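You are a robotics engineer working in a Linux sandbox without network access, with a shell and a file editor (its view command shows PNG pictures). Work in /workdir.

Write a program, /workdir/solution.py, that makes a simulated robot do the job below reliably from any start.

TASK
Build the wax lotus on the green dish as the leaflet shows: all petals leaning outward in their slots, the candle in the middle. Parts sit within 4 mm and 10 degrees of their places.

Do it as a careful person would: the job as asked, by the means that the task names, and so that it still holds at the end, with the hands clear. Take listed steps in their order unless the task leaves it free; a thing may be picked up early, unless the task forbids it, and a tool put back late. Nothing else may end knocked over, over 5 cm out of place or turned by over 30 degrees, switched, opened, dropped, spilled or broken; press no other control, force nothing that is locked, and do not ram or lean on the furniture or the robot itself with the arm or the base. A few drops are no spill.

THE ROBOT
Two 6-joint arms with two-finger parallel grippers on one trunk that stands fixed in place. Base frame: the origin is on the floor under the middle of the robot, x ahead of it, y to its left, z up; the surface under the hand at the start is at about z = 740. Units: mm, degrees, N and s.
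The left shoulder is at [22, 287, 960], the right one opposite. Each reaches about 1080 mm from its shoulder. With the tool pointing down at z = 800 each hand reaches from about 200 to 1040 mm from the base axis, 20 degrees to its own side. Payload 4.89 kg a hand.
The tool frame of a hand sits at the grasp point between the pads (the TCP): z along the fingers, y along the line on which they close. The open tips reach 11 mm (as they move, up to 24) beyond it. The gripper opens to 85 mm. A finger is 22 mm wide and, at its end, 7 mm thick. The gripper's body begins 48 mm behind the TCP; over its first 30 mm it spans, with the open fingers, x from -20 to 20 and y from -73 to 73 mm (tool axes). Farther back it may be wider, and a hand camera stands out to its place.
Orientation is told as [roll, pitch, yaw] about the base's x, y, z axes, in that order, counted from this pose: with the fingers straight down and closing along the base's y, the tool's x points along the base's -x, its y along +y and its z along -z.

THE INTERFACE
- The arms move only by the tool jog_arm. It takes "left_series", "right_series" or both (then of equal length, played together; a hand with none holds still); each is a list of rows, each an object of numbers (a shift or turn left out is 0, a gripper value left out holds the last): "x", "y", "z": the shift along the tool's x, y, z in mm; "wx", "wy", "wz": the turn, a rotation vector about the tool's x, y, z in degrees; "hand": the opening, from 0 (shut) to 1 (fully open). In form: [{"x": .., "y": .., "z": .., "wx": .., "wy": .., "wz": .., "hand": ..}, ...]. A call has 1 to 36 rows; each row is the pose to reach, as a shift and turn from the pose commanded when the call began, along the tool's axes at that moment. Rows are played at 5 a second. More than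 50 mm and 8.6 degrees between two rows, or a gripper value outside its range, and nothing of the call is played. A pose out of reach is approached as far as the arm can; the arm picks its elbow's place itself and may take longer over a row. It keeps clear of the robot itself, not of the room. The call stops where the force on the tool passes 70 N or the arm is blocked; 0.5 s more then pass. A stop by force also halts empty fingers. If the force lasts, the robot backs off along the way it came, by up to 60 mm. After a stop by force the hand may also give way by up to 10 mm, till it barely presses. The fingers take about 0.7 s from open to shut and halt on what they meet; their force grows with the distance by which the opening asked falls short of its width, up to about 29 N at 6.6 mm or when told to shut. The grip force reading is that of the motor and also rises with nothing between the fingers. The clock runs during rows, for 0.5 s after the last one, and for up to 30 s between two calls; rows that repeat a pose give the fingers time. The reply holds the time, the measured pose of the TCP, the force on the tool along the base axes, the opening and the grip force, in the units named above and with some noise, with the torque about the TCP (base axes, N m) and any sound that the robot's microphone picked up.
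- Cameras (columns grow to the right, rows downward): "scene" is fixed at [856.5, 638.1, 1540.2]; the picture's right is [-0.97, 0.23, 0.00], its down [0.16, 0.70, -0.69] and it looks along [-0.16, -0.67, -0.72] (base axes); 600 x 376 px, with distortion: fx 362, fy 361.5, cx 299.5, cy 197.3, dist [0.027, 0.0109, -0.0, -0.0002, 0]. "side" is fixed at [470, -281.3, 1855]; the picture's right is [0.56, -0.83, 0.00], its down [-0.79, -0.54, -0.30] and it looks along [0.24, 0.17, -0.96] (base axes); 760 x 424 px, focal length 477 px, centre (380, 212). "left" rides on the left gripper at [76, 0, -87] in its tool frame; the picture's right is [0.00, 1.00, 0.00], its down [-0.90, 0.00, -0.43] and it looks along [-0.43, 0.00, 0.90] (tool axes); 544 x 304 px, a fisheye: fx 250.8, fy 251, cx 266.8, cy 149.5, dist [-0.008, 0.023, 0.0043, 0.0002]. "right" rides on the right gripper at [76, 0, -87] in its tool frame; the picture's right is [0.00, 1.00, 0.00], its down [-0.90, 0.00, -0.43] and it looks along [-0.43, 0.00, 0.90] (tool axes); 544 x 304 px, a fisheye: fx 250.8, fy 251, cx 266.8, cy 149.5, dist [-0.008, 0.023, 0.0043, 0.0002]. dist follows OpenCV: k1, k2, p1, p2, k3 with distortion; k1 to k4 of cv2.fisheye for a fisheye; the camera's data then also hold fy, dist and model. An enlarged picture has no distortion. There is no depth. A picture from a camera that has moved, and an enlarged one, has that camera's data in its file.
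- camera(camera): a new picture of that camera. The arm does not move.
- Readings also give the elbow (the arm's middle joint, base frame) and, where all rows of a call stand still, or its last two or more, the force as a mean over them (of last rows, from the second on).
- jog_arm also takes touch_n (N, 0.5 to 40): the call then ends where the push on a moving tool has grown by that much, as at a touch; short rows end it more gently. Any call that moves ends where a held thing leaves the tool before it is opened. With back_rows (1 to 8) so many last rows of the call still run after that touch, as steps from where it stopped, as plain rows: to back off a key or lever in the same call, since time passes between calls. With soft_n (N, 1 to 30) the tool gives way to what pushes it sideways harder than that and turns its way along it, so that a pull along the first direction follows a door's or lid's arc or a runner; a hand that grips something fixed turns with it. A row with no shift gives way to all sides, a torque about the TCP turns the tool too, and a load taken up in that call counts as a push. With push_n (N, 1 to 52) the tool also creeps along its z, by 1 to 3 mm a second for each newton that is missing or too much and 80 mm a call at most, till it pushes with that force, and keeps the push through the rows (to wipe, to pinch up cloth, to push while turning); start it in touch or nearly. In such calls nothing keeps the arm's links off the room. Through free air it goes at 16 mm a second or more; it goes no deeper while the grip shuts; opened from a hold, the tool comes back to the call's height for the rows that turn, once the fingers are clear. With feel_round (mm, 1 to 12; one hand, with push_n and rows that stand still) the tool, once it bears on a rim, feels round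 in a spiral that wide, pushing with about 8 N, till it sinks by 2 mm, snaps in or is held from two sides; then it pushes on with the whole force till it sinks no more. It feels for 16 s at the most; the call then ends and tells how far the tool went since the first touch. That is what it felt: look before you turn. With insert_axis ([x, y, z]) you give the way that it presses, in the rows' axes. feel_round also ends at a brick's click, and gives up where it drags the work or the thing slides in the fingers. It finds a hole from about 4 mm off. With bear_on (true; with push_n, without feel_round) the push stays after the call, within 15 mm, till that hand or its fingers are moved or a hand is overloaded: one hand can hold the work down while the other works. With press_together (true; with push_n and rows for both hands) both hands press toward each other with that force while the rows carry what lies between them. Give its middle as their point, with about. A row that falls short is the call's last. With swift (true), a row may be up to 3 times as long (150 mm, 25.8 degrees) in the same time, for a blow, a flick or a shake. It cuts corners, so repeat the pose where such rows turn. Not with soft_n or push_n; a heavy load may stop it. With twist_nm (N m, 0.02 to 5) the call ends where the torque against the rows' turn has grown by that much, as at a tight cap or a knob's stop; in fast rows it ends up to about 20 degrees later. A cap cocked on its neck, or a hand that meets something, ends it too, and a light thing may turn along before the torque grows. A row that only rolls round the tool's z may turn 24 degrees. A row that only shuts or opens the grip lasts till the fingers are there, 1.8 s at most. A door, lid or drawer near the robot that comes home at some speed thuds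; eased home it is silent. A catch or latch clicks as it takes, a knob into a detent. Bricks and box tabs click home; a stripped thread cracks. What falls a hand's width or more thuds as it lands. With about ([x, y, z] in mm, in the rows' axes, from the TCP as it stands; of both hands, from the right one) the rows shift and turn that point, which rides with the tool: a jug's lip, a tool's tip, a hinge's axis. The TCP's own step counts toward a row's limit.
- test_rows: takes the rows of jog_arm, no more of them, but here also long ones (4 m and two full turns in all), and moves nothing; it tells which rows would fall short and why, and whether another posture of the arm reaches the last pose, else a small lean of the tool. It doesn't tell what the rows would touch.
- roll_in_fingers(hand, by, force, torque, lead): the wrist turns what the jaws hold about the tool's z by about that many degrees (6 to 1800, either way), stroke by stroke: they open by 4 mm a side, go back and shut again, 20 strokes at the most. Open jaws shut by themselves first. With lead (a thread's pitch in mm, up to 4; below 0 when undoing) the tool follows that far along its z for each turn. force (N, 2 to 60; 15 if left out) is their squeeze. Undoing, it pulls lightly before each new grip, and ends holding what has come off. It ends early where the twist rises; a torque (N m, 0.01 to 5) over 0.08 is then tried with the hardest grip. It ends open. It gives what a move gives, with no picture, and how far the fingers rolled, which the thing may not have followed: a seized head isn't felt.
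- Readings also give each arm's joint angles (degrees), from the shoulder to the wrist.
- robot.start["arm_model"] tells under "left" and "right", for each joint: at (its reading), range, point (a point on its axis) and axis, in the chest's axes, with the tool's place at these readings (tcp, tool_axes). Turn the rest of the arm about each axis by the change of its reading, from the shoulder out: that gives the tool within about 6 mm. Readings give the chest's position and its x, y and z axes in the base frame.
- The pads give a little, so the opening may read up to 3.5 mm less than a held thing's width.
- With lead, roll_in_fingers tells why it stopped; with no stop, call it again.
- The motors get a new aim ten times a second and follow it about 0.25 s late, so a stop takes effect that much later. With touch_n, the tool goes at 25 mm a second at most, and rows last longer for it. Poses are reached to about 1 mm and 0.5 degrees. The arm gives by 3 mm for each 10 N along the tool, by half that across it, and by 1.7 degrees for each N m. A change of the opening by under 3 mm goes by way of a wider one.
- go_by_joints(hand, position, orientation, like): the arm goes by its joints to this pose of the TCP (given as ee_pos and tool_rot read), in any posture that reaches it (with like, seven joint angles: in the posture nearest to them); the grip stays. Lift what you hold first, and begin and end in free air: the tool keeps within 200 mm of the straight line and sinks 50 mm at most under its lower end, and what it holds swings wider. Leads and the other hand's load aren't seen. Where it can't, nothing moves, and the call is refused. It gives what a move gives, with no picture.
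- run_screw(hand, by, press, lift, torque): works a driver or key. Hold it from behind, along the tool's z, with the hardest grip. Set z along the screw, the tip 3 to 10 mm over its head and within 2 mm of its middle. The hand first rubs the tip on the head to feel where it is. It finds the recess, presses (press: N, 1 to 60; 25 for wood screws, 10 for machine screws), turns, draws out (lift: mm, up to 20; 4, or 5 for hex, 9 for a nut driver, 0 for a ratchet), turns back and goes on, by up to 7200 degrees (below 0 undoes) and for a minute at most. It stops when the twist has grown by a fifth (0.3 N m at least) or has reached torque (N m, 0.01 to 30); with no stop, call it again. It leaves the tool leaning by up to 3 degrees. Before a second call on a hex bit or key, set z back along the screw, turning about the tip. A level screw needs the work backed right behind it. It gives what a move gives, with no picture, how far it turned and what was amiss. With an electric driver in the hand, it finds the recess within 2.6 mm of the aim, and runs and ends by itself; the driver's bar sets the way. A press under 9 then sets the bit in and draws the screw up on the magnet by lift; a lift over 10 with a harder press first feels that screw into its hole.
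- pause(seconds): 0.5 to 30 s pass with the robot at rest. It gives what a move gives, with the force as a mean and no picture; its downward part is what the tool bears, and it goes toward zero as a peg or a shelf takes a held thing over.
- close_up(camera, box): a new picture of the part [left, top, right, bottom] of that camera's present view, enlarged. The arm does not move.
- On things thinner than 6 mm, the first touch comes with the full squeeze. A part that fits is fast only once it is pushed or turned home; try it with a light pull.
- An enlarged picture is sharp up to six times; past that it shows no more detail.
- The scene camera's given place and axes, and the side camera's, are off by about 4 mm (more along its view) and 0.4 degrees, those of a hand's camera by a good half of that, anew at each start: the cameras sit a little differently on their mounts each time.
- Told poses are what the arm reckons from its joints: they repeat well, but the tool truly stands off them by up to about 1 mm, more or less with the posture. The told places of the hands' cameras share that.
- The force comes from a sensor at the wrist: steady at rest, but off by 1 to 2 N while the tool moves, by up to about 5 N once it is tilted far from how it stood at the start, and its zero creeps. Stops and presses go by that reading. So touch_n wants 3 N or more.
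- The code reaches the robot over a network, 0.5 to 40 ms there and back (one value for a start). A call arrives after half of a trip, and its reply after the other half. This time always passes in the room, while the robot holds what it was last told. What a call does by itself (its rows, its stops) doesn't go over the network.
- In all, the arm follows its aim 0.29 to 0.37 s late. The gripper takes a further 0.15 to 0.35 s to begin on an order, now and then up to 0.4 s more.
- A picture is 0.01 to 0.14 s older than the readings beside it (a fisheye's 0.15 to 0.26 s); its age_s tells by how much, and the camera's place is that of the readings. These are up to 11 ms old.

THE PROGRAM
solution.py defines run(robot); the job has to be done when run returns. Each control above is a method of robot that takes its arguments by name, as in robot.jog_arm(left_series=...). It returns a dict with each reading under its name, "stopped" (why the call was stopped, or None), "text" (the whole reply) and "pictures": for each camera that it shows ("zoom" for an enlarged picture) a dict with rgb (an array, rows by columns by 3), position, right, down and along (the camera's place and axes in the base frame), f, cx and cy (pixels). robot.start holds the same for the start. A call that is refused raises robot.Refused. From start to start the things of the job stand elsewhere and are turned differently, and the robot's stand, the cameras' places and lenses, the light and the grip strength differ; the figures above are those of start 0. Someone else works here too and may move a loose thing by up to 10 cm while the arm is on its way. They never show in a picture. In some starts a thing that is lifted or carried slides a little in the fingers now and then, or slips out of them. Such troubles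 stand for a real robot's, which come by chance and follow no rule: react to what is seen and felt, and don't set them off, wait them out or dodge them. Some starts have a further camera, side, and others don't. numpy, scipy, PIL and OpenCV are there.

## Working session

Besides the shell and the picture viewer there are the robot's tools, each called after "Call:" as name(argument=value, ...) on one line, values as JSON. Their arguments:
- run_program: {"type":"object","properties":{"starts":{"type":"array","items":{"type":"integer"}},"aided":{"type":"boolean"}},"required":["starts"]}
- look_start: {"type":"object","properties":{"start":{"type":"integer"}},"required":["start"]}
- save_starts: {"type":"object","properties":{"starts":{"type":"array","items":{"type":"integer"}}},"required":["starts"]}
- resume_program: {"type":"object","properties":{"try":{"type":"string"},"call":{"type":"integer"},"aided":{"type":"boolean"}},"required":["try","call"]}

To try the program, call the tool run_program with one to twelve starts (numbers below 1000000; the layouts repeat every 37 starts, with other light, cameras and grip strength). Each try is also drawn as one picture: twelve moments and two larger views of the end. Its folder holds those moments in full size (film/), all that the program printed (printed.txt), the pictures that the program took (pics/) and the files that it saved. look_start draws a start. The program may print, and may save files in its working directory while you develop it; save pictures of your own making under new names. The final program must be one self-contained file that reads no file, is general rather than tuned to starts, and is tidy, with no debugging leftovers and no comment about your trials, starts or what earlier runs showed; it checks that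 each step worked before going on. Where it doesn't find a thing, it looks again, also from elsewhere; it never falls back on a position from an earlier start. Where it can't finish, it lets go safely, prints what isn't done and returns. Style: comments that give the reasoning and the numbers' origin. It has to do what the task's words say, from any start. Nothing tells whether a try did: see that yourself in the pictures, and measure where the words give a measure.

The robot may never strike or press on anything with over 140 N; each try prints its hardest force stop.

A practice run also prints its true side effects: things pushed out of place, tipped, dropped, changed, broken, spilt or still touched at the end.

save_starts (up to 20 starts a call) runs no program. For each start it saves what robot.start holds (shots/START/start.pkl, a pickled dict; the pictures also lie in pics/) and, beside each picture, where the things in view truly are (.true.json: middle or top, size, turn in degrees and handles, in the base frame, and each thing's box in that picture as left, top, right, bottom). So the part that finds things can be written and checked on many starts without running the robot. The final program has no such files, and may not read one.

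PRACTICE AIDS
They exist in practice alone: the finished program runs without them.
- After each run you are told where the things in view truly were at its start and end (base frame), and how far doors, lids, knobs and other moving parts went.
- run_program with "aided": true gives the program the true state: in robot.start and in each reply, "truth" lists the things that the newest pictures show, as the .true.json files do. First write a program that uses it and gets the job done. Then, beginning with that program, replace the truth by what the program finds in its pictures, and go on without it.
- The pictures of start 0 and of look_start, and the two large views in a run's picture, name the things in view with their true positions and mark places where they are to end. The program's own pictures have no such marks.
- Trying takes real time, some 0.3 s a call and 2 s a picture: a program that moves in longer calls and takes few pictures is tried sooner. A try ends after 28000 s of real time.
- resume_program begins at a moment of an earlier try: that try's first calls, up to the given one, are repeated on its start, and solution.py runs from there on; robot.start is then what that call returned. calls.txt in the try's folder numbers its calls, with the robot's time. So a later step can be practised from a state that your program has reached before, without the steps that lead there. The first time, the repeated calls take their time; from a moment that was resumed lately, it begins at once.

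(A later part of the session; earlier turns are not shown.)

```bash
cd /workdir; sed -n 283,462p src/job.py
```

```text
                    self.things.remove(part)
        self.doubts += discover(views, self.things, self.borders)
        self.note_seated()
        note('searched', place, {kind: len(self.loose(kind)) for kind in COUNTS})  # DEBUG

    def note_seated(self):
        """A part that is found standing in a free slot counts as built in."""
        for part in self.loose():
            for index, mouth in self.free_slots(part.kind):
                if in_place(part, seated(part.kind, mouth)):
                    part.pose, part.slot, part.moves = seated(part.kind, mouth), index, 0

    def move_dish(self, pose):
        """Note that the dish, with all that stands in it, is at this pose."""
        change = Pose(pose.R, [*pose.p[:2], TABLE]) @ self.dish.pose.inv()
        for thing in self.flower():
            thing.pose = change @ thing.pose

    def dish_is_there(self, views):
        """Whether the views show the flower about where it was. If it has crept a little, that is noted."""
        pose, _, agreeing, shown = fit_dish(views, self.dish.pose, (4.5, 3, 2, 1.2, 0.8), (3, 3, 0.7, 2))
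        # With a right fit 40 to 90 % of the shown rims agree, fewer the more petals shade them; else 25 % at most.
        rims = agreeing > 0.33 * shown + 10
        if rims and (pose.gap(self.dish.pose)[0] > 1.5 or pose.gap(self.dish.pose)[1] > 1):
            self.move_dish(pose)
        petals = [agreement(part, views) for part in self.built() if max(part.shown(view) for view in views) > 0.4]
        note('flower', agreeing, shown, np.median(petals + [0]), pose.p - self.dish.pose.p)  # DEBUG
        return rims or shown < 60 or np.median(petals + [0]) > 0.4

    def sits_well(self, part, views):
        """Whether the views show a built part where it belongs, if they show that place at all."""
        place = part.in_any_light()
        views = [view.behind([thing for thing in self.flower() if thing is not part]) for view in views]
        found = fit(place, views, (3, 2, 1.2), (1.5, 1.5, 1.5, 5, 5, 5), place.pose.R, place.pose(6 * UP))
        snap('seated', found, place)  # DEBUG
        return found.quality > 0.45 and in_place(found, place.pose)

    def inspect(self):
        """Look at the flower from three sides; seek it if it has been moved. Tells whether all is in place.

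        A part that is not counts as loose again."""
        hand, near = min(self.hands, key=lambda hand: hand.aim.gap(self.dish.pose)[0]), self.dish.pose.p
        self.park(hand.other)
        for bearing in np.array([25, 0, 50, 25]) * hand.sign:
            middle = self.dish.pose.p + 60 * UP
            views = [self.look(hand, middle, 130).behind(self.built()) for yaw, slant in ((0, 0), (70, 30), (-70, 30))
                     if self.stand_for(hand, middle, bearing + yaw, slant, 290, 10)]
            if self.dish_is_there(views):
                break
            if self.stand_for(hand, near, bearing, 0, 440, 13):
                petals = [part.at(self.dish.pose.inv() @ part.pose) for part in self.built()]
                self.move_dish(search_dish(self.look(hand, near, 230), near, 110, petals))
        else:
            raise Trouble('the dish was not found again')
        wrong = [part for part in self.built() if not self.sits_well(part, views)]
        for part in wrong:
            print(f'a {part.kind} part is not in its place')
            part.slot = None
        if wrong:
            self.search(self.dish.pose.p)
        return not wrong

    def two_views(self, hand, part, hover, opening):
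        """A view of a part from the side of the hover pose and one from that pose."""
        room, pivot = self.room_for(hand), Pose(p=part.middle)
        sides = [pivot @ Pose(turn(hover.R @ way * amount)) @ pivot.inv() @ hover.backed(15)
                 for amount in (32, 22) for way in ((1, 0, 0), (-1, 0, 0), (0, 1, 0), (0, -1, 0))]
        # Wide apart is best; on the table, so is looking down steeply. In the air the part's face should show.
        line = lambda pose: unit(part.middle - pose(CAMERA.p))
        worth = lambda pose: angle(line(pose), line(hover)) / 30 - hand.aim.gap(pose)[0] / 2000 + \
            (2 * abs(line(pose) @ part.pose.R @ RESTING[part.kind]) if hand.other.part else -2 * line(pose)[2])
        side = max((pose for pose in sides if self.clearance(hand, [pose], room) > 10), key=worth, default=None)
        if side is None:
            raise Trouble('no second viewpoint')
        self.travel(hand, side, opening=max(opening, 60), rest=3)
        first = self.look(hand, part.middle, 65)
        hand.go(hover, rest=3)
        others = [thing for thing in self.things if thing is not part and thing.kind != 'paper']
        return [view.behind(others) for view in (first, self.look(hand, part.middle, 65))]

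    def find_again(self, part, views):
        """Refresh a lying part's pose from new views. It may have been nudged, or taken for its mirror image."""
        best = fit(part, views, (6, 4, 2.5, 1.5, 1))
        if best.quality < 0.75:
            others = [thing for thing in self.things if thing is not part]
            for view in views:
                for _, middle, blob in blobs(part.kind, view, others, self.borders):
                    rival = np.linalg.norm((middle - part.middle)[:2]) < 50 and identify(part.kind, view, blob, views)
                    if rival and rival.quality > best.quality + 0.03 and not any(overlap(rival, other) for other in others):
                        best = rival
        snap('found', best, part)  # DEBUG
        if best.quality < GOOD:
            self.things.remove(part)
            raise Trouble(f'the {part.kind} part is not where it was')
        best = settled(right_way_up(best) if part.kind == 'candle' else best)
        note('settled', best.quality, best.pose.R[2] * 10, best.lowest - TABLE)  # DEBUG
        part.pose = best.on_table()

    def find_held(self, hand, views, spread=None):
        """Fit the held part about its place between the pads; if it is not there, look where it has slid."""
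        part, spread = hand.carried(), spread or IN_HAND[hand.grasp.name]
        if max(part.shown(view) for view in views) < 0.25:
            return
        best = near = hand.fit_load(views, spread)
        for slide in SLIDES if near.quality < SURE[part.kind] else ():
            trial = hand.fit_load(views, (5, 2, 5, 8, 12, 8), slide)
            if trial.quality > max(best.quality, near.quality + 0.15):
                best = trial
                if best.quality > SURE[part.kind] + 0.15:
                    break
        snap('held', best, part)  # DEBUG
        if best.quality < 0.6 * SURE[part.kind]:
            raise Trouble(f'the {part.kind} part is not seen in the hand')
        hand.hold(hand.part, hand.grasp, best.pose)

    def measure_held(self, hand):
        """Measure the held part with both cameras, and send the other hand home."""
        self.find_held(hand, [self.look(each, hand.carried().middle, 55) for each in (hand, hand.other)])
        self.park(hand.other)

    def show(self, hand):
        """Turn the held part's face to the other hand's camera, away from the flower, and measure it anew."""
        room, place = self.room_for(hand), self.dish.pose.p + MEETING
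        mine, theirs = ([Pose(rot_x(50 * each.sign) @ DOWN @ rot_z(roll), place) for roll in (0, 180, 90, -90)]
                        for each in (hand, hand.other))
        mine.sort(key=lambda pose: -abs(hand.carried(pose).pose.R @ RESTING[hand.part.kind] @ theirs[0].R[:, 2]))
        for each, poses in ((hand, [pose.shifted(place - hand.carried(pose).middle) for pose in mine]),
                            (hand.other, [pose.backed(HOVER) for pose in theirs])):
            pose = next((pose for pose in poses if self.clearance(each, [pose], room) > 5), None)
            if pose is None:
                raise Trouble('no room to show the part to the other hand')
            self.travel(each, pose, rest=3)
        self.measure_held(hand)

    # ------------------------------------------------------------ handling
    def close_on(self, hand, part, grasp):
        """From the hover pose onto a part. Where that fails, the hand is back at that pose, empty."""
        pose = part.pose @ grasp.pose
        hand.go(pose.backed(min(HOVER, max(50, (pose.p - hand.aim.p) @ pose.R[:, 2]))), pose.backed(36), opening=grasp.opening, step=30)
        if hand.descend(pose, grasp.width):
            hand.grip(0)
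            note('closed', grasp.name, hand.pose.gap(pose)[0], hand.width, grasp.width, hand.force)  # DEBUG
            if max(1, grasp.width - 4) < hand.width < grasp.width + 4:
                hand.hold(part, grasp, hand.pose @ grasp.settled.inv())
                return
            hand.grip(grasp.opening)
        self.failed.append(pose)
        hand.move(hand.aim.backed(30), pose.backed(HOVER), step=20)
        raise Trouble(f'the grasp on the {part.kind} part failed')

    def let_go(self, hand, opening, back=70):
        hand.grip(opening)
        hand.part = None
        hand.go(hand.aim.backed(25), hand.aim.backed(back), step=12, rest=3)

    def pick(self, part, choose):
        """Look at a part closely and lift it, by the hand and grasp that choose(planner, hands) rates best.

        Returns that hand, or None if the close look shows that it cannot be done."""
        _, hand, grasp = choose(Planner(self, part), self.hands)
        if hand:
            self.park(hand.other)
            self.find_again(part, self.two_views(hand, part, (part.pose @ grasp.pose).backed(HOVER), grasp.opening))
            cost, hand, grasp = choose(Planner(self, part), [hand])
        if not hand:
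            part.moves += 1
            return None
        hover = (part.pose @ grasp.pose).backed(HOVER)
        note('pick', part.kind, part.middle, hand.side, grasp.name, 'cost', cost, 'tilt', tilt_of(hover), 'theta', tilt_of(grasp.pose))  # DEBUG
        if hover.gap(hand.aim)[1] > 25:
            self.travel(hand, hover)
        self.close_on(hand, part, grasp)
        part.slot = None
        if hand.feel(hand.aim.shifted(25 * UP), force=8) > 3:
            self.failed.append(part.pose @ grasp.pose)
            self.let_go(hand, grasp.opening, HOVER)
            raise Trouble(f'the {part.kind} part does not come up')
        hand.go(hand.raised(hand.aim), step=25, rest=3)
        self.find_held(hand, [self.look(hand, hand.carried().middle, 60)])
        return hand
```

```bash
cd /workdir; python tmp/ep.py 017_start17 | tail -60 | cut -c1-260
```

```text
c753 push Fw.90v240 push [914.1 18.8 744.3] [895.5 63.7 768. ] [ 31.5 -54.6 0. ] pushed 44.63 [-1. -2.2 3.1] srch0011
c769 push Fw.90v245 push [917.4 13.8 744.3] [904.2 61.1 768. ] [ 16.3 -60.9 0. ] pushed 51.41 [-0.6 -0.8 0.9] srch0011
c785 push Fw.86v250 push [919. 11.9 744.3] [904.1 62.7 764.6] [ 15.3 -57. 0. ] T-0.3 pushed 57.41 [-1.1 -0.7 0.6] srch0011
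c802 push Fw.91v255 push [919. 12.1 744.3] [911.4 62.8 764.6] [ 14.8 -55.1 0. ] T-0.5 pushed 49.47 [-0.4 -0.6 0.1] srch0011
c819 layi Fc.82v260 (900,-43,783) R top 0.19 t15/15 [top 1 w22] H.77v262 put6 srch0011
c839 push Fw.86v266 push [921.1 3.6 744.3] [921.6 -45.4 764.5] [ 0. 57. 0.] T-0.7 pushed 54.30 [-0.5 0.6 0.5] srch0011
c854 push Fw.86v271 push [921.1 3.8 744.3] [921.7 -45.2 764.5] [ 0. 57. 0.] T-0.8 pushed 54.20 [-0.1 1.2 0.7] srch0011
c869 push Fw.86v276 push [921.5 5. 744.3] [931.4 -43. 764.4] [-14.2 53.1 0. ] T-1.0 pushed 53.79 [-0.4 -0.7 0.3] srch0011
c884 push Fw.86v281 push [920.7 7.4 744.3] [921.5 -41.6 764.5] [ 0. 57. 0.] T-0.8 pushed 55.90 [ 0.1 -0.1 0.4] srch0011
c899 push Fw.87v286 push [920.6 7.7 744.3] [921.6 -41.3 764.5] [ 0. 57. 0.] T-0.9 pushed 51.10 [-0.8 0.2 0.6] srch0011
c914 push Fw.84v291 push [921.5 11. 744.3] [932.2 -36.7 764.3] [-14.2 53.1 0. ] T-0.9 pushed 45.35 [-0.7 1.6 1.9] srch0011
c929 push Fw.81v296 push [918.6 19.6 744.3] [916. 63.6 768. ] [ -0. -57. 0.] pushed 38.20 [-1.4 -1.2 1.7] srch0011
c945 push Fw.80v301 push [919. 13.6 744.3] [916.1 57.8 768. ] [ -0. -57. 0.] pushed 37.30 [-1.2 -0.5 1.8] srch0011
c961 push Fw.85v306 push [920.3 5.6 744.3] [921.1 -42.8 764.5] [ 0. 57. 0.] T-0.8 pushed 55.60 [-0.1 0.7 1.1] srch0011
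c976 push Fw.86v311 push [920.2 5.7 744.3] [921.1 -42.8 764.5] [ 0. 57. 0.] T-0.9 pushed 56.00 [-0.2 0.6 0.2] srch0011
c991 push Fw.83v316 push [920.4 6.5 744.3] [931.1 -41.2 764.4] [-14.2 53.1 0. ] T-0.9 pushed 49.83 [ 0.3 0.6 -0.6] srch0011
c1006 push Fw.80v321 push [918.9 11.6 744.3] [916.2 55.8 768. ] [ -0. -57. 0.] pushed 40.80 [-0.7 -0.5 1. ] srch0011
c1022 push Fw.87v326 push [919.4 6.3 744.3] [920.7 -42.7 764.5] [ 0. 57. 0.] T-0.6 pushed 50.80 [-0.1 0.4 0.3] srch0011
c1037 push Fw.83v331 push [920.4 10. 744.3] [931.9 -37.5 764.3] [-14.2 53.1 0. ] T-0.8 pushed 53.41 [0.1 1.2 2.1] srch0011
c1052 push Fw.84v336 push [919.7 12.1 744.3] [930.9 -35.5 764.4] [-14.2 53.1 0. ] T-0.9 pushed 53.23 [ 0. 0.1 -0.1] srch0011
c1067 push Fw.78v341 push [918.9 14.4 744.3] [915.3 58.5 768. ] [ -0. -57. 0.] pushed 47.30 [-1.4 -1.2 1.1] srch0011
c1083 push Fw.84v346 push [919. 10.8 744.3] [929.9 -36.8 764.4] [-14.2 53.1 0. ] T-0.8 pushed 53.87 [-0.4 0.5 0. ] srch0011
c1098 push Fw.81v351 push [918.5 12.9 744.3] [914.2 64.1 764.6] [ -0. -57. 0.] T-0.5 pushed 39.70 [-0.8 -0.6 -0.1] srch0011
c1115 push Fw.87v356 push [919.2 2.1 744.3] [931.4 -45.1 764.4] [-14.2 53.1 0. ] T-0.9 pushed 53.18 [0.2 0.4 0.4] srch0011
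c1130 push Fw.84v361 push [919. 3.6 744.3] [931.1 -43.7 764.4] [-14.2 53.1 0. ] T-1.1 pushed 52.78 [0. 2. 3.2] srch0011
c1145 push Fw.87v366 push [918.3 5.6 744.3] [919.6 -44.3 764.5] [ 0. 59. 0.] T-1.0 pushed 53.00 [-0.4 0.1 -0.3] srch0011
c1160 push Fw.88v371 push [918.7 8.6 744.3] [931.4 -38.4 764.4] [-14.2 53.1 0. ] T-0.9 pushed 53.09 [ 0.1 0.6 -0.2] srch0011
c1175 push Fw.82v376 push [918.2 10.7 744.3] [913.4 60.6 764.6] [ -0. -61. 0.] T-0.5 pushed 53.50 [-1.3 -0.9 -0.3] srch0011
c1192 push Fw.88v381 push [917.9 9. 744.3] [930.8 -37.9 764.4] [-14.2 53.1 0. ] T-1.0 pushed 52.89 [-0.1 0.2 0.1] srch0011
c1207 push Fw.86v386 push [917.6 10.3 744.3] [915.1 -35.6 764. ] [ 0. 59. 0.] T-0.8 pushed 56.80 [-0.9 0.6 2.2] srch0011
c1225 push Fw.86v391 push [917.4 10.4 744.3] [915. -35.5 764. ] [ 0. 59. 0.] T-0.9 pushed 57.20 [-0.2 0. 2. ] srch0011
c1242 push Fw.86v396 push [917.5 10.4 744.3] [915.1 -35.5 764. ] [ 0. 59. 0.] T-1.0 pushed 55.70 [-0.9 0.5 2. ] srch0011
c1259 push Fw.85v401 push [917.9 10.5 744.3] [915.3 -35.3 764. ] [ 0. 59. 0.] T-0.9 pushed 57.00 [-2. 1.3 2.6] srch0011
c1276 push Fw.85v406 push [917.6 10.9 744.3] [915.1 -35. 764. ] [ 0. 59. 0.] T-0.9 pushed 56.90 [0.1 0.1 2. ] srch0011
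c1293 push Fw.86v411 push [917.8 11. 744.3] [915.2 -34.9 764. ] [ 0. 59. 0.] T-1.0 pushed 57.40 [-0.4 1.3 2.2] srch0011
c1310 push Fw.85v416 push [917.7 10.8 744.3] [915.1 -35.1 764. ] [ 0. 59. 0.] T-0.8 pushed 56.40 [-0.6 0.8 2.7] srch0011
c1327 push Fw.86v421 push [917.8 10.9 744.3] [915.2 -35. 764. ] [ 0. 59. 0.] T-0.9 pushed 56.20 [-1.5 0.4 2.8] srch0011
c1344 push Fw.85v426 push [917.8 11. 744.3] [915.2 -34.9 764. ] [ 0. 59. 0.] T-1.0 pushed 58.30 [-1.4 0. 1.9] srch0011
c1361 push Fw.85v431 push [917.7 10.8 744.3] [915.2 -35.1 764. ] [ 0. 59. 0.] T-1.1 pushed 57.80 [-1.5 0.8 2.6] srch0011
c1378 push Fw.86v436 push [917.7 11. 744.3] [915.2 -34.9 764. ] [ 0. 59. 0.] T-1.1 pushed 56.40 [-0.4 -0.3 2.6] srch0011
c1395 push Fw.85v441 push [917.5 11. 744.3] [915. -34.9 764. ] [ 0. 59. 0.] T-0.8 pushed 56.90 [-1.5 0.2 2.5] srch0011
c1412 push Fw.86v446 push [917.7 10.9 744.3] [915.2 -35. 764. ] [ 0. 59. 0.] T-0.9 pushed 56.70 [-1.3 0.3 2.4] srch0011
c1429 push Fw.85v451 push [917.8 11. 744.3] [915.2 -34.9 764. ] [ 0. 59. 0.] T-1.0 pushed 57.80 [-1.4 0.4 3. ] srch0011
c1446 push Fw.85v456 push [917.8 10.9 744.3] [915.2 -35. 764. ] [ 0. 59. 0.] T-0.8 pushed 57.00 [-0.8 0.9 2.8] srch0011
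c1463 push Fw.85v461 push [917.8 10.7 744.3] [915.2 -35.2 764. ] [ 0. 59. 0.] T-0.9 pushed 56.70 [-2. 0.4 2.3] srch0011
c1480 push Fw.85v466 push [917.9 11.1 744.3] [915.3 -34.8 764. ] [ 0. 59. 0.] T-1.1 pushed 57.10 [-1.9 -0.3 2.4] srch0011
c1497 push Fw.84v471 push [918.1 11.6 744.3] [930.3 -35.6 764.4] [-14.2 53.1 0. ] T-1.1 pushed 53.18 [-1.1 1.8 2.9] srch0011
c1512 push Fw.83v476 push [917.4 13.4 744.3] [929.5 -33.9 764.4] [-14.2 53.1 0. ] T-1.0 pushed 54.54 [-0.6 1.1 0. ] srch0011
c1527 push Fw.83v481 push [916.9 15.2 744.3] [912.5 67.1 764.6] [ -0. -61. 0.] T-0.3 pushed 51.90 [-1.1 -1.2 0.3] srch0011
c1544 push Fw.81v486 push [916.9 14.3 744.3] [912.4 65.4 764.6] [ -0. -61. 0.] T-0.3 pushed 48.60 [-1.5 -1. 0.1] srch0011
c1561 push Fw.89v491 push [917.2 8.8 744.3] [930.3 -38.1 764.4] [-14.2 53.1 0. ] T-0.9 pushed 52.26 [-0.9 2.1 2.8] srch0011
c1576 push Fw.82v496 push [916.3 12.1 744.3] [911.6 62. 764.6] [ -0. -61. 0.] T-0.2 pushed 49.50 [-1.3 -1.2 0.1] srch0011
c1593 push Fw.88v501 push [916.6 6.8 744.3] [917.5 -41.4 764.5] [ 0. 59. 0.] T-0.8 pushed 36.40 [-0.3 0.7 0. ] srch0011
c1608 push Fw.83v506 push [921.7 19.9 744.3] [925.7 57.8 764.5] [-16.3 -60.9 0. ] T-0.3 pushed 58.77 [-1.5 -1.2 1.2] srch0011
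c1625 push Fw.88v511 push [920.7 19.1 744.3] [931.8 -29.5 764.3] [-15.8 58.9 0. ] T-0.8 pushed 59.54 [0.1 1.8 1.8] srch0011
c1640 push Fw.87v516 push [920.8 19.1 744.3] [931.9 -29.5 764.3] [-15.8 58.9 0. ] T-0.7 pushed 58.85 [0.3 1.9 1.9] srch0011
c1655 push Fw.86v521 push [920.8 19. 744.3] [931.9 -29.6 764.3] [-15.8 58.9 0. ] T-0.5 pushed 58.24 [-0.5 1.6 1.6] srch0011
c1670 push Fw.88v526 push [920.7 19.1 744.3] [931.8 -29.5 764.3] [-15.8 58.9 0. ] T-0.5 pushed 60.33 [-0.4 0.7 0. ] srch0011
c1685 push Fw.86v531 push [921. 19.1 744.3] [932.1 -29.5 764.3] [-15.8 58.9 0. ] T-0.7 pushed 57.78 [-0.5 2.3 1.4] srch0011
c1700 push Fw.87v536 push [920.7 19.1 744.3] [931.8 -29.5 764.3] [-15.8 58.9 0. ] T-0.7 pushed 58.74 [0.4 2.2 2.3] srch0011 not done (too many steps have failed); parts missing from th
```

```bash
cd /workdir; cat src/plan.py
```

```text
# ---------------------------------------------------------------- grasps, and the room that they need
FLIP = Pose(rot_z(180))                                 # the same grasp with the camera on the other side
SINK = {'red': 11.4, 'pink': 11.4, 'white': 11.4, 'candle': 18.3}    # how deep a part goes into its slot
MAX_TILT = 58.                                          # beyond that the hand camera nears the table
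CRUISE = TABLE + 115                                    # clears the standing candle and the flower, both 97 mm high
HOVER = 120.                                            # from this far back the camera sees past the fingers
MEETING = np.array([-200., 0, 165])                     # from the dish to where the two hands meet
PUSH = 50.                                              # that much of a push makes room for a finger
SETTING = ('edges', 'tip', 'top')                       # the grasps that leave the tab free
NEVER = math.inf


class Grasp:
    """The tool's pose in a part's frame, the part's width there, and a cost that grows with the risk.

    play is the gap between each open finger and the part; settled is the pose once the pads have squared it."""

    def __init__(self, kind, name, pose, width, play, cost=0., settled=None):
        self.kind, self.name, self.pose, self.width, self.play, self.cost = kind, name, pose, width, play, cost
        self.settled, self.opening = settled or pose, round(width + 2 * play)
        self.release = round(width + (4.4 if name == 'edges' else 8))      # there is little room in the flower

    def both_ways(self):
        return self, Grasp(self.kind, self.name, self.pose @ FLIP, self.width, self.play, self.cost, self.settled @ FLIP)

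    def fits(self):
        """Whether the fingers meet the part only where they are meant to. A cupped blade fills no flat gap."""
        width = self.opening - 3 if self.name in ('tip', 'side') else self.width + 1
        cloud = SHAPES[self.kind].cloud
        return min(box_gap(self.settled.inv()(cloud), *hand_boxes(width)),
                   box_gap(self.pose.inv()(cloud), *hand_boxes(self.opening - 1))) > -0.1


def fan(kind, name, spot, closing, first, angles, width, plays, cost, depths, offsets=(0,), slants=(0,)):
    """Grasps on one spot. The tool comes along `first`, turned about the closing line by each angle;
    the spot lies `depth` behind the finger tips and `offset` off the pads' middle."""
    closing = unit(closing)
    for a, depth, offset, slant in itertools.product(angles, depths, offsets, slants):
        z = turn(closing * a) @ unit(first)
        R = np.c_[cross(closing, z), closing, z]
        pose, settled = (Pose(axes, spot - axes @ [offset, 0, tip_reach(width) - depth]) for axes in (R @ rot_x(slant), R))
        hold = min(depth, 11 - abs(offset))             # the spot's distance from the pad's border
        risk = max(0, 7 - hold) ** 2 / 12 + abs(offset) / 40 + abs(slant) * width / 300
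        for play in plays:
            yield Grasp(kind, name, pose, width, play, cost + risk + max(0, 3.5 - play) / 2, settled)


@functools.lru_cache(maxsize=None)
def grasps_of(kind):
    X, Y, around = np.eye(3)[0], np.eye(3)[1], range(-180, 180, 10)
    if kind == 'candle':
        return [grasp for bearing in range(0, 360, 15) for grasp in
                fan(kind, 'top', UP * (CANDLE_HEIGHT - 12), rot_z(bearing) @ X, -UP, range(0, 91, 15), 22., (7, 3), 0, (8,))]
    width, length = 2 * BLADES[kind][0], BLADES[kind][1]
    rim, collar = blade_surface(kind, 0.5, 1.)[0] * [0, 1, 1], 16.5 * UP
    spine, normal = blade_surface(kind, 1 - 9 / length, 0.)
    # Across a cupped blade the pads stand some 5 mm apart.
    # A white petal's edges lie only 7 mm over the table, and it rolls out from under a finger that stands higher.
    depths, slants = ((6.2, 8), (0,)) if kind == 'white' else ((3.5, 5.5, 8), (0, -7, 7))
    found = [*fan(kind, 'edges', rim, X, -UP, around, width, (4.5, 2), 0, depths, (-6, 0, 6), slants),
             *fan(kind, 'collar', collar, X, -UP, around, 15., (3.5, 1.5), 0.3, (2.5, 4.5, 7), (-7.5, -4, 0, 4, 7.5), (0, -9, 9, -20, 20)),
             *fan(kind, 'flat', collar - 2 * UP, Y, UP, range(-120, 121, 15), 6.8, (4.5, 2), 1, (4, 7), (-6, 0, 6)),
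             *fan(kind, 'tip', spine + normal, normal, cross(X, normal), range(-30, 31, 15), 5., (9,), 0.5, (9,))]
    # From the tab's end to the tip is 68 to 82 mm, which the fingers just span.
    tip = blade_surface(kind, 1., 0.)[0]
    span = np.ptp(SHAPES[kind].vertices @ unit(tip))
    middle = tip / 2 + unit(tip) * (np.linalg.norm(tip) - span) / 2 + 0.5 * RESTING[kind]
    found += fan(kind, 'ends', middle, tip, cross(tip, X), around, span, (min(4.5, 42.5 - span / 2),), 1, (1.6, 2.2, 5), (-5, 0, 5))
    for side in (1, -1):
        (edge, inner), normal = blade_surface(kind, 0.5, np.array([side, side * (1 - 20 / width)]))
        closing = cross(inner - edge, cross(X, normal[0]))
        found += fan(kind, 'side', (edge + inner) / 2, closing, inner - edge, range(-45, 46, 15), 3.5, (6,), 2, (5,))
    return found


@functools.lru_cache(maxsize=None)
def hand_wires(opening, shut):
    """Points along the edges of the fingers' boxes."""
    steps = np.linspace(-1, 1, 9)
    cube = np.array([np.roll([a, b, t], k) for k in range(3) for a in (-1, 1) for b in (-1, 1) for t in steps])
    middles, halves = hand_boxes(opening, shut)
    return (middles[:10, None] + halves[:10, None] * cube).reshape(-1, 3)


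def gap_between(a, b):
    """The least gap between the fingers of two hands that hold one part by these grasps."""
    return min(box_gap((v.settled.inv() @ u.settled)(hand_wires(u.opening, u.width)), *hand_boxes(v.opening, v.width))
               for u, v in ((a, b), (b, a)))


def tightness(gap, enough):
    """A cost for a narrow gap: none from `enough` on, 3 at a touch."""
    return 3 * max(0., 1 - gap / enough) ** 2


def tilt_of(pose):
    return math.degrees(math.acos(max(-1., min(1., -pose.R[2, 2]))))


def finger_tips(pose, opening, shut=None):
    """The height of the fingers' lowest point."""
    middles, halves = (boxes[:8] for boxes in hand_boxes(opening, shut))
    return (middles @ pose.R[2] - halves @ abs(pose.R[2])).min() + pose.p[2]


def dish_shape():
    posts = [block(*SLOT_OUT, -12, 0, pose=slot) for kind in RINGS for slot in slots_of(kind)]
    tiers = [lathe((DISH_RADIUS, 0), (DISH_RADIUS, 11.5), (60, 13)), lathe((47, 0), (47, 21)), lathe((32, 0), (32, 29)),
             lathe((SOCKET_OUT, 0), (SOCKET_OUT, SOCKET_TOP))]
    return Shape(2.5, *tiers, *posts)


def mouths_of(kind, dish):
    """The slots for a kind of part, in the base frame."""
    return [dish @ mouth for mouth in (slots_of(kind) if kind in RINGS else [Pose(p=UP * SOCKET_TOP)])]


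def seated(kind, mouth):
    """A part's pose in its slot. The slot's play lets a petal lean outward by 5 degrees."""
    return mouth @ (Pose(rot_x(-5), [0, -0.5, 0]) if kind in RINGS else Pose()).shifted(-SINK[kind] * UP)


def in_place(part, pose):
    """Whether a part stands at a pose, within the task's 4 mm and 10 degrees less a margin. A candle may be spun."""
    off, turned = part.pose.gap(pose)
    return off < 3.5 and (turned if part.kind in RINGS else angle(part.pose.R[:, 2], pose.R[:, 2])) < 9


class Room:
    """The table, the walls and the given things, for measuring the free space around a hand or an arm."""

    def __init__(self, things, borders):
        self.points = np.concatenate([thing.cloud for thing in things] + [np.zeros((1, 3))])
        self.tree, self.coarse = (cKDTree(points, balanced_tree=False) for points in (self.points, self.points[::7]))
        self.borders = borders

    def finger_gap(self, pose, opening, shut=None):
        gap = min(10., 8 * (finger_tips(pose, opening, shut) - TABLE))    # a touch on the table does no harm
        if gap > 0:
            middles, halves = (boxes[:8] for boxes in hand_boxes(opening, shut))
            span = (abs(middles) + halves).max(0) + 6
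            near = self.points[self.tree.query_ball_point(pose([0, 0, -6]), math.hypot(span[1], 32), return_sorted=False)]
            near = (near - pose.p) @ pose.R
            gap = min(gap, box_gap(near[(abs(near) < span).all(1)], middles, halves))
        return gap

    def hand_gap(self, pose, opening):
        """The gap around the gripper's body, by its boxes; they fit more closely than its balls."""
        middles, halves = (boxes[8:] for boxes in hand_boxes(opening))
        near = self.coarse.data[self.coarse.query_ball_point(pose([0, 0, -100]), 125, return_sorted=False)]
        lowest = (middles @ pose.R[2] - halves @ abs(pose.R[2])).min() + pose.p[2]
        return min(lowest - TABLE, box_gap((near - pose.p) @ pose.R, middles, halves) - 1)

    def body_gap(self, balls, first=0):
        """The gap from balls to the walls and, for those from `first` on, to the table and the things."""
        x, y, z, r = balls.T
        # The neighbour's table on the left holds only low things, so the arm may reach over it a little.
        walls = np.minimum.reduce([self.borders[1] - x, y - self.borders[2], self.borders[3] + 130 - y]) - r
        things = np.minimum(z[first:] - TABLE, self.coarse.query(balls[first:, :3], distance_upper_bound=95)[0] - 1)
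        return min(walls.min(), (things - r[first:]).min())

    def part_gap(self, points):
        return min(self.tree.query(points, distance_upper_bound=40)[0].min(), 40)

    def covers(self, part):
        """Whether something stands in the way of lifting a part straight up."""
        return self.part_gap((part.cloud[::3] + UP * np.arange(8, 70, 4)[:, None, None]).reshape(-1, 3)) < 1.3


# ---------------------------------------------------------------- choosing how to move a part
class Planner:
    """Rates the ways to pick one part up, to pass it to the other hand and to set it into a free slot."""

    def __init__(self, job, part, more=()):
        self.job, self.part, self.kind = job, part, part.kind
        others = [thing for thing in job.things if thing is not part] + list(more)
        self.room = Room(others, job.borders)
        self.parked = {hand: hand.other.balls(hand.other.home) for hand in job.hands}
        # Where a part has fallen into the flower, the fingers have to count on the other petals' play.
        self.give = 3.5 * (bool(job.built()) and job.in_flower(part))
        self.slots, self.slot_costs, self.crowdings = [], {}, {}
        for index, mouth in job.free_slots(self.kind):
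            shape = part.at(seated(self.kind, mouth)).cloud
            loose = Room([thing for thing in job.loose() if thing is not part], job.borders).part_gap(shape)
            spins = range(0, 360, 90) if self.kind == 'candle' else (0,)
            self.slots += [(2 * tightness(loose, 30), index, spin, mouth) for spin in spins if loose > 2]

    def stance(self, hand, opening, *poses, other=None):
        """The cost of the arm's standing at the first pose and passing the others, with the other arm at home or as given."""
        gap = 99.
        for pose in (poses[0], *map(hand.eased, poses[1:])):
            balls = arm_balls(hand, pose, opening)
            if balls is None:
                return NEVER
            apart = ball_gap(balls, self.parked[hand]) - 15 if other is None else ball_gap(balls, other)
            around = self.room.body_gap(balls)
            if around < 15:
                around = min(self.room.body_gap(balls, len(hand_balls(opening))), self.room.hand_gap(pose, opening))
            gap = min(gap, around, apart)
        return tightness(gap, 15) if gap > 0 else NEVER

    def crowding(self, grasp):
        """What it costs that the fingers have little room at this grasp, or that a like one has failed."""
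        if grasp not in self.crowdings:
            pose, cost = self.part.pose @ grasp.pose, NEVER
            gap = self.room.finger_gap(pose, grasp.opening, grasp.width)
            above = (self.room.finger_gap(pose.shifted(UP * h), grasp.width) for h in (15, 35))
            if gap > 0.3 - self.give and all(room > -self.give for room in above) and grasp.fits:
                cost = tightness(gap, 5) + 2 * sum(np.linalg.norm(pose.p - other.p) < 10 and pose.R[:, 2] @ other.R[:, 2] > 0.94
                                                   for other in self.job.failed)
            self.crowdings[grasp] = cost
        return self.crowdings[grasp]

    def picks(self, hands, names=None):
        """The ways to pick the part up, as (least cost of this and all later ones, cost, hand, grasp)."""
        grasps = grasps_of(self.kind)
        tilts = np.degrees(np.arccos(np.clip([-self.part.pose.R[2] @ grasp.pose.R[:, 2] for grasp in grasps], -1, 1)))
        queue = sorted((grasp.cost + (tilt / 35) ** 2, k, False) for k, (grasp, tilt) in enumerate(zip(grasps, tilts))
                       if tilt < MAX_TILT and (names is None or grasp.name in names))
        while queue and queue[0][0] < 10:
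            bound, k, rated = heapq.heappop(queue)
            if not rated:
                heapq.heappush(queue, (bound + self.crowding(grasps[k]), k, True))
                continue
            for hand, way in itertools.product(hands, grasps[k].both_ways):
                pose = self.part.pose @ way.pose
                stance = self.stance(hand, way.opening, pose, pose.backed(HOVER), pose.shifted(UP * (CRUISE - TABLE)))
                if stance < NEVER:
                    yield bound, bound + stance + abs(hand.roll(pose) - hand.roll(hand.aim)) / 500, hand, way

    def best_pick(self, hands):
        best = (NEVER, None, None)
        for bound, *option in self.picks(hands):
            if bound > best[0]:
                break
            best = min(best, tuple(option), key=lambda option: option[0])
        return best

    def best_slot(self, hand, grasp):
        """For a part held so: the least cost of setting it in, with the slot's index and the part's spin in it."""
        if (hand, grasp) not in self.slot_costs:
            best, tilt = (NEVER, None, None), tilt_of(grasp.settled)
            # The camera sees a petal's tab only from its inner side, or from 24 degrees or more beside it.
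            eye = grasp.settled(CAMERA.p)
            blind = eye[1] > 0 if grasp.name == 'edges' else 2 * (abs(eye[0]) < 0.43 * eye[2]) * (self.kind in RINGS)
            for cost, index, spin, mouth in self.slots if tilt < MAX_TILT and grasp.name in SETTING else ():
                cost += (tilt / 35) ** 2 + 2 * blind
                pose = mouth @ Pose(rot_z(spin), -SINK[self.kind] * UP) @ grasp.settled
                if cost < best[0]:
                    # The neighbours have play in their slots, so an opening finger may push them a little.
                    gap = min(self.room.finger_gap(pose, grasp.release, grasp.width) + 1.5,
                              *(self.room.finger_gap(pose.shifted(UP * h), grasp.width) for h in (8, 20)))
                    cost += tightness(gap, 4) if gap > -0.3 else NEVER
                if cost < best[0]:
                    cost += self.stance(hand, grasp.release, pose, pose.backed(70), pose.shifted(UP * 100))
                    best = min(best, (cost, index, spin), key=lambda option: option[0])
            self.slot_costs[hand, grasp] = best
        return self.slot_costs[hand, grasp]

    def meeting_cost(self, giver, held, grasp, pose):
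        """The cost of passing the part, which is at this pose, from the giver's grasp to the other hand's."""
        give, take = pose @ held.settled, pose @ grasp.pose
        giving, taking = arm_balls(giver, give, held.opening), arm_balls(giver.other, take, grasp.opening)
        if giving is None or taking is None or ball_gap(giving, taking) < 0:
            return NEVER
        return self.stance(giver, held.opening, give, give.backed(90), other=taking) / 2 + \
            self.stance(giver.other, grasp.opening, take, take.backed(HOVER), other=giving) / 2

    def best_meeting(self, giver, held):
        """The best hand-over of a part held so: its cost, the other hand's grasp and the part's pose.

        The two tools form a V over the table in front of the dish, each leaning to its own side."""
        options = []
        for grasp in grasps_of(self.kind):
            between = angle(grasp.pose.R[:, 2], held.settled.R[:, 2])
            if grasp.name in ('edges', 'tip') and grasp.cost < 0.6 and tilt_of(grasp.pose) < 45 and 60 < between < 150 \
                    and grasp.fits and (gap := gap_between(held, grasp)) > 3:
                cost = grasp.cost + ((between - 100) / 35) ** 2 + tightness(gap - 2, 6)
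                options += [(cost + self.best_slot(giver.other, way)[0], way) for way in grasp.both_ways]
        best, place = (NEVER, None, None), self.job.dish.pose.p + MEETING
        # The two hands' bodies stand the same way to each other however the part is turned.
        body = lambda grasp: np.c_[grasp.settled(hand_balls(grasp.opening)[:, :3]), hand_balls(grasp.opening)[:, 3]]
        options = [(cost, grasp) for cost, grasp in options if ball_gap(body(held), body(grasp)) > 1]
        for cost, grasp in sorted(options, key=lambda option: option[0])[:5]:
            a, b = held.settled.R[:, 2], grasp.pose.R[:, 2]
            across, up = unit(a - b) * giver.sign, -unit(a + b)
            for leaning in LEANINGS:
                extra = np.linalg.norm(leaning) / 50
                if cost + extra >= best[0]:
                    break
                R = turn(leaning) @ np.array([cross(across, up), across, up])
                pose = Pose(R, place - R @ self.part.shape.middle)
                best = min(best, (cost + extra + self.meeting_cost(giver, held, grasp, pose), grasp, pose),
                           key=lambda option: option[0])
        return best

    def best_plan(self, hands):
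        """The best pick from which the part gets into a slot: (cost, hand, grasp). A hand-over costs 2.5 more."""
        best = (NEVER, None, None)
        for bound, cost, hand, grasp in self.picks(hands, SETTING):
            if bound > best[0]:
                break
            best = min(best, (cost + self.best_slot(hand, grasp)[0], hand, grasp), key=lambda option: option[0])
        # For a hand-over it matters how the tool stands to the part; of like grasps only the best is rated.
        rated = []
        for bound, cost, hand, grasp in self.picks(hands) if self.kind in RINGS else ():
            if bound + 3.5 > best[0] or len(rated) > 30:
                break
            sort = (hand, grasp.name, *np.round(grasp.settled.R[:, 0], 2))
            if cost + 3.5 < best[0] and all(sort != other or cost < before - 1 for other, before in rated):
                rated.append((sort, cost))
                best = min(best, (cost + 2.5 + self.best_meeting(hand, grasp)[0], hand, grasp), key=lambda option: option[0])
        return best

    def best_push(self, hands):
        """For a part that the fingers cannot get around: a hand, a pose of its shut fingers
        beside the part, and the shift with which they push it into the open."""
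        cloud, middle, options = self.part.cloud, self.part.middle, []
        for bearing in range(0, 360, 15):
            way, across = rot_z(bearing).T[:2]
            blocked = sum(tightness(self.room.part_gap(cloud + way * PUSH * share), 25) for share in (0.15, 0.3, 0.6, 1))
            blocked += 5 * (inside(self.job.borders, cloud + way * PUSH).min() < 50)
            for rise, aside in itertools.product((0.6, 4, 8, 13), (0, -8, 8, -16, 16)):
                height = max(TABLE, self.part.lowest) + rise
                met = cloud[(abs((cloud - middle) @ across - aside) < 4) & (cloud[:, 2] > height + 2)]
                if len(met):
                    options.append((blocked + abs(aside) / 10 + rise / 8, np.r_[met[np.argmin(met @ way), :2], height], way))
        best = (NEVER, None, None, None)
        for cost, point, way in sorted(options, key=lambda option: option[0]):
            for yaw in range(0, 180, 30) if cost < best[0] else ():
                ready = lambda back: Pose(rot_z(yaw) @ DOWN, point - way * back).backed(tip_reach(0))
                back = next((back for back in range(9, 30, 2) if box_gap(ready(back).inv()(cloud), *hand_boxes(0)) > 2.5), 0)
                gap = back and min(self.room.finger_gap(ready(at), 0) for at in range(back, -int(PUSH), -8))
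                for hand, flip in itertools.product(hands, (Pose(), FLIP)) if gap > 0.5 else ():
                    pose, shift = hand.eased(ready(back) @ flip, point - way * back), way * (PUSH + back - 10)
                    stance = self.stance(hand, 0, pose, pose.shifted(shift), pose.backed(HOVER))
                    total = cost + tightness(gap, 5) + stance + abs(hand.roll(pose) - hand.roll(hand.aim)) / 300
                    best = min(best, (total, hand, pose, shift), key=lambda option: option[0])
        return best[1:]

    def best_spot(self, hand, held):
        """The tool pose that lays the part down on a free patch of the table, as nearly in its usual lie as may be."""
        job, rest = self.job, held.settled.R.T @ RESTING[self.kind]
        # The tool leans about its closing line only, so that no finger gets under the part.
        lean = math.degrees(math.atan2(rest[0], -rest[2])) if abs(rest[1]) < 0.8 else 0
        lay = rot_y(np.clip(lean, -45, 45) if abs(lean) < 125 else 0)
        spots = plan_grid(job.dish.pose.p - [80, 0, 0], 240, 480, 30, TABLE).reshape(-1, 3)
        free = cKDTree(self.room.points[::5, :2]).query(spots[:, :2])[0]
        free = np.minimum.reduce([free, inside(job.borders, spots), np.linalg.norm(spots - job.dish.pose.p, axis=1) - 130])
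        # Both arms turn most freely around the place where they meet.
        handy = (hand.aim.p + 2 * (job.dish.pose.p + MEETING)) / 3
        costs = np.linalg.norm((spots - handy)[:, :2], axis=1) / 150 + np.maximum(0, 110 - free) / 15
        best = (NEVER, None)
        for k, yaw in itertools.product(np.argsort(costs)[:25], range(0, 360, 45)):
            part = self.part.at(Pose(rot_z(yaw) @ DOWN @ lay) @ held.settled.inv())
            pose = part.pose @ held.settled
            low = min(part.lowest, finger_tips(pose, held.opening, held.width))
            pose = pose.shifted(spots[k] - [*part.middle[:2], low])
            cost = costs[k] + abs(hand.roll(pose) - hand.roll(hand.aim)) / 200
            if cost < best[0]:
                cost += self.stance(hand, held.opening, pose, pose.backed(HOVER), pose.shifted(UP * (CRUISE - TABLE)))
                best = min(best, (cost, pose), key=lambda option: option[0])
        return best[1]


# Turns of the V that the two tools form at a hand-over, smallest first.
LEANINGS = sorted(itertools.product((0, -15, 15, -30, 30), (0, -20, 20, -40), (0, -25, 25, -50, 50)), key=np.linalg.norm)
```

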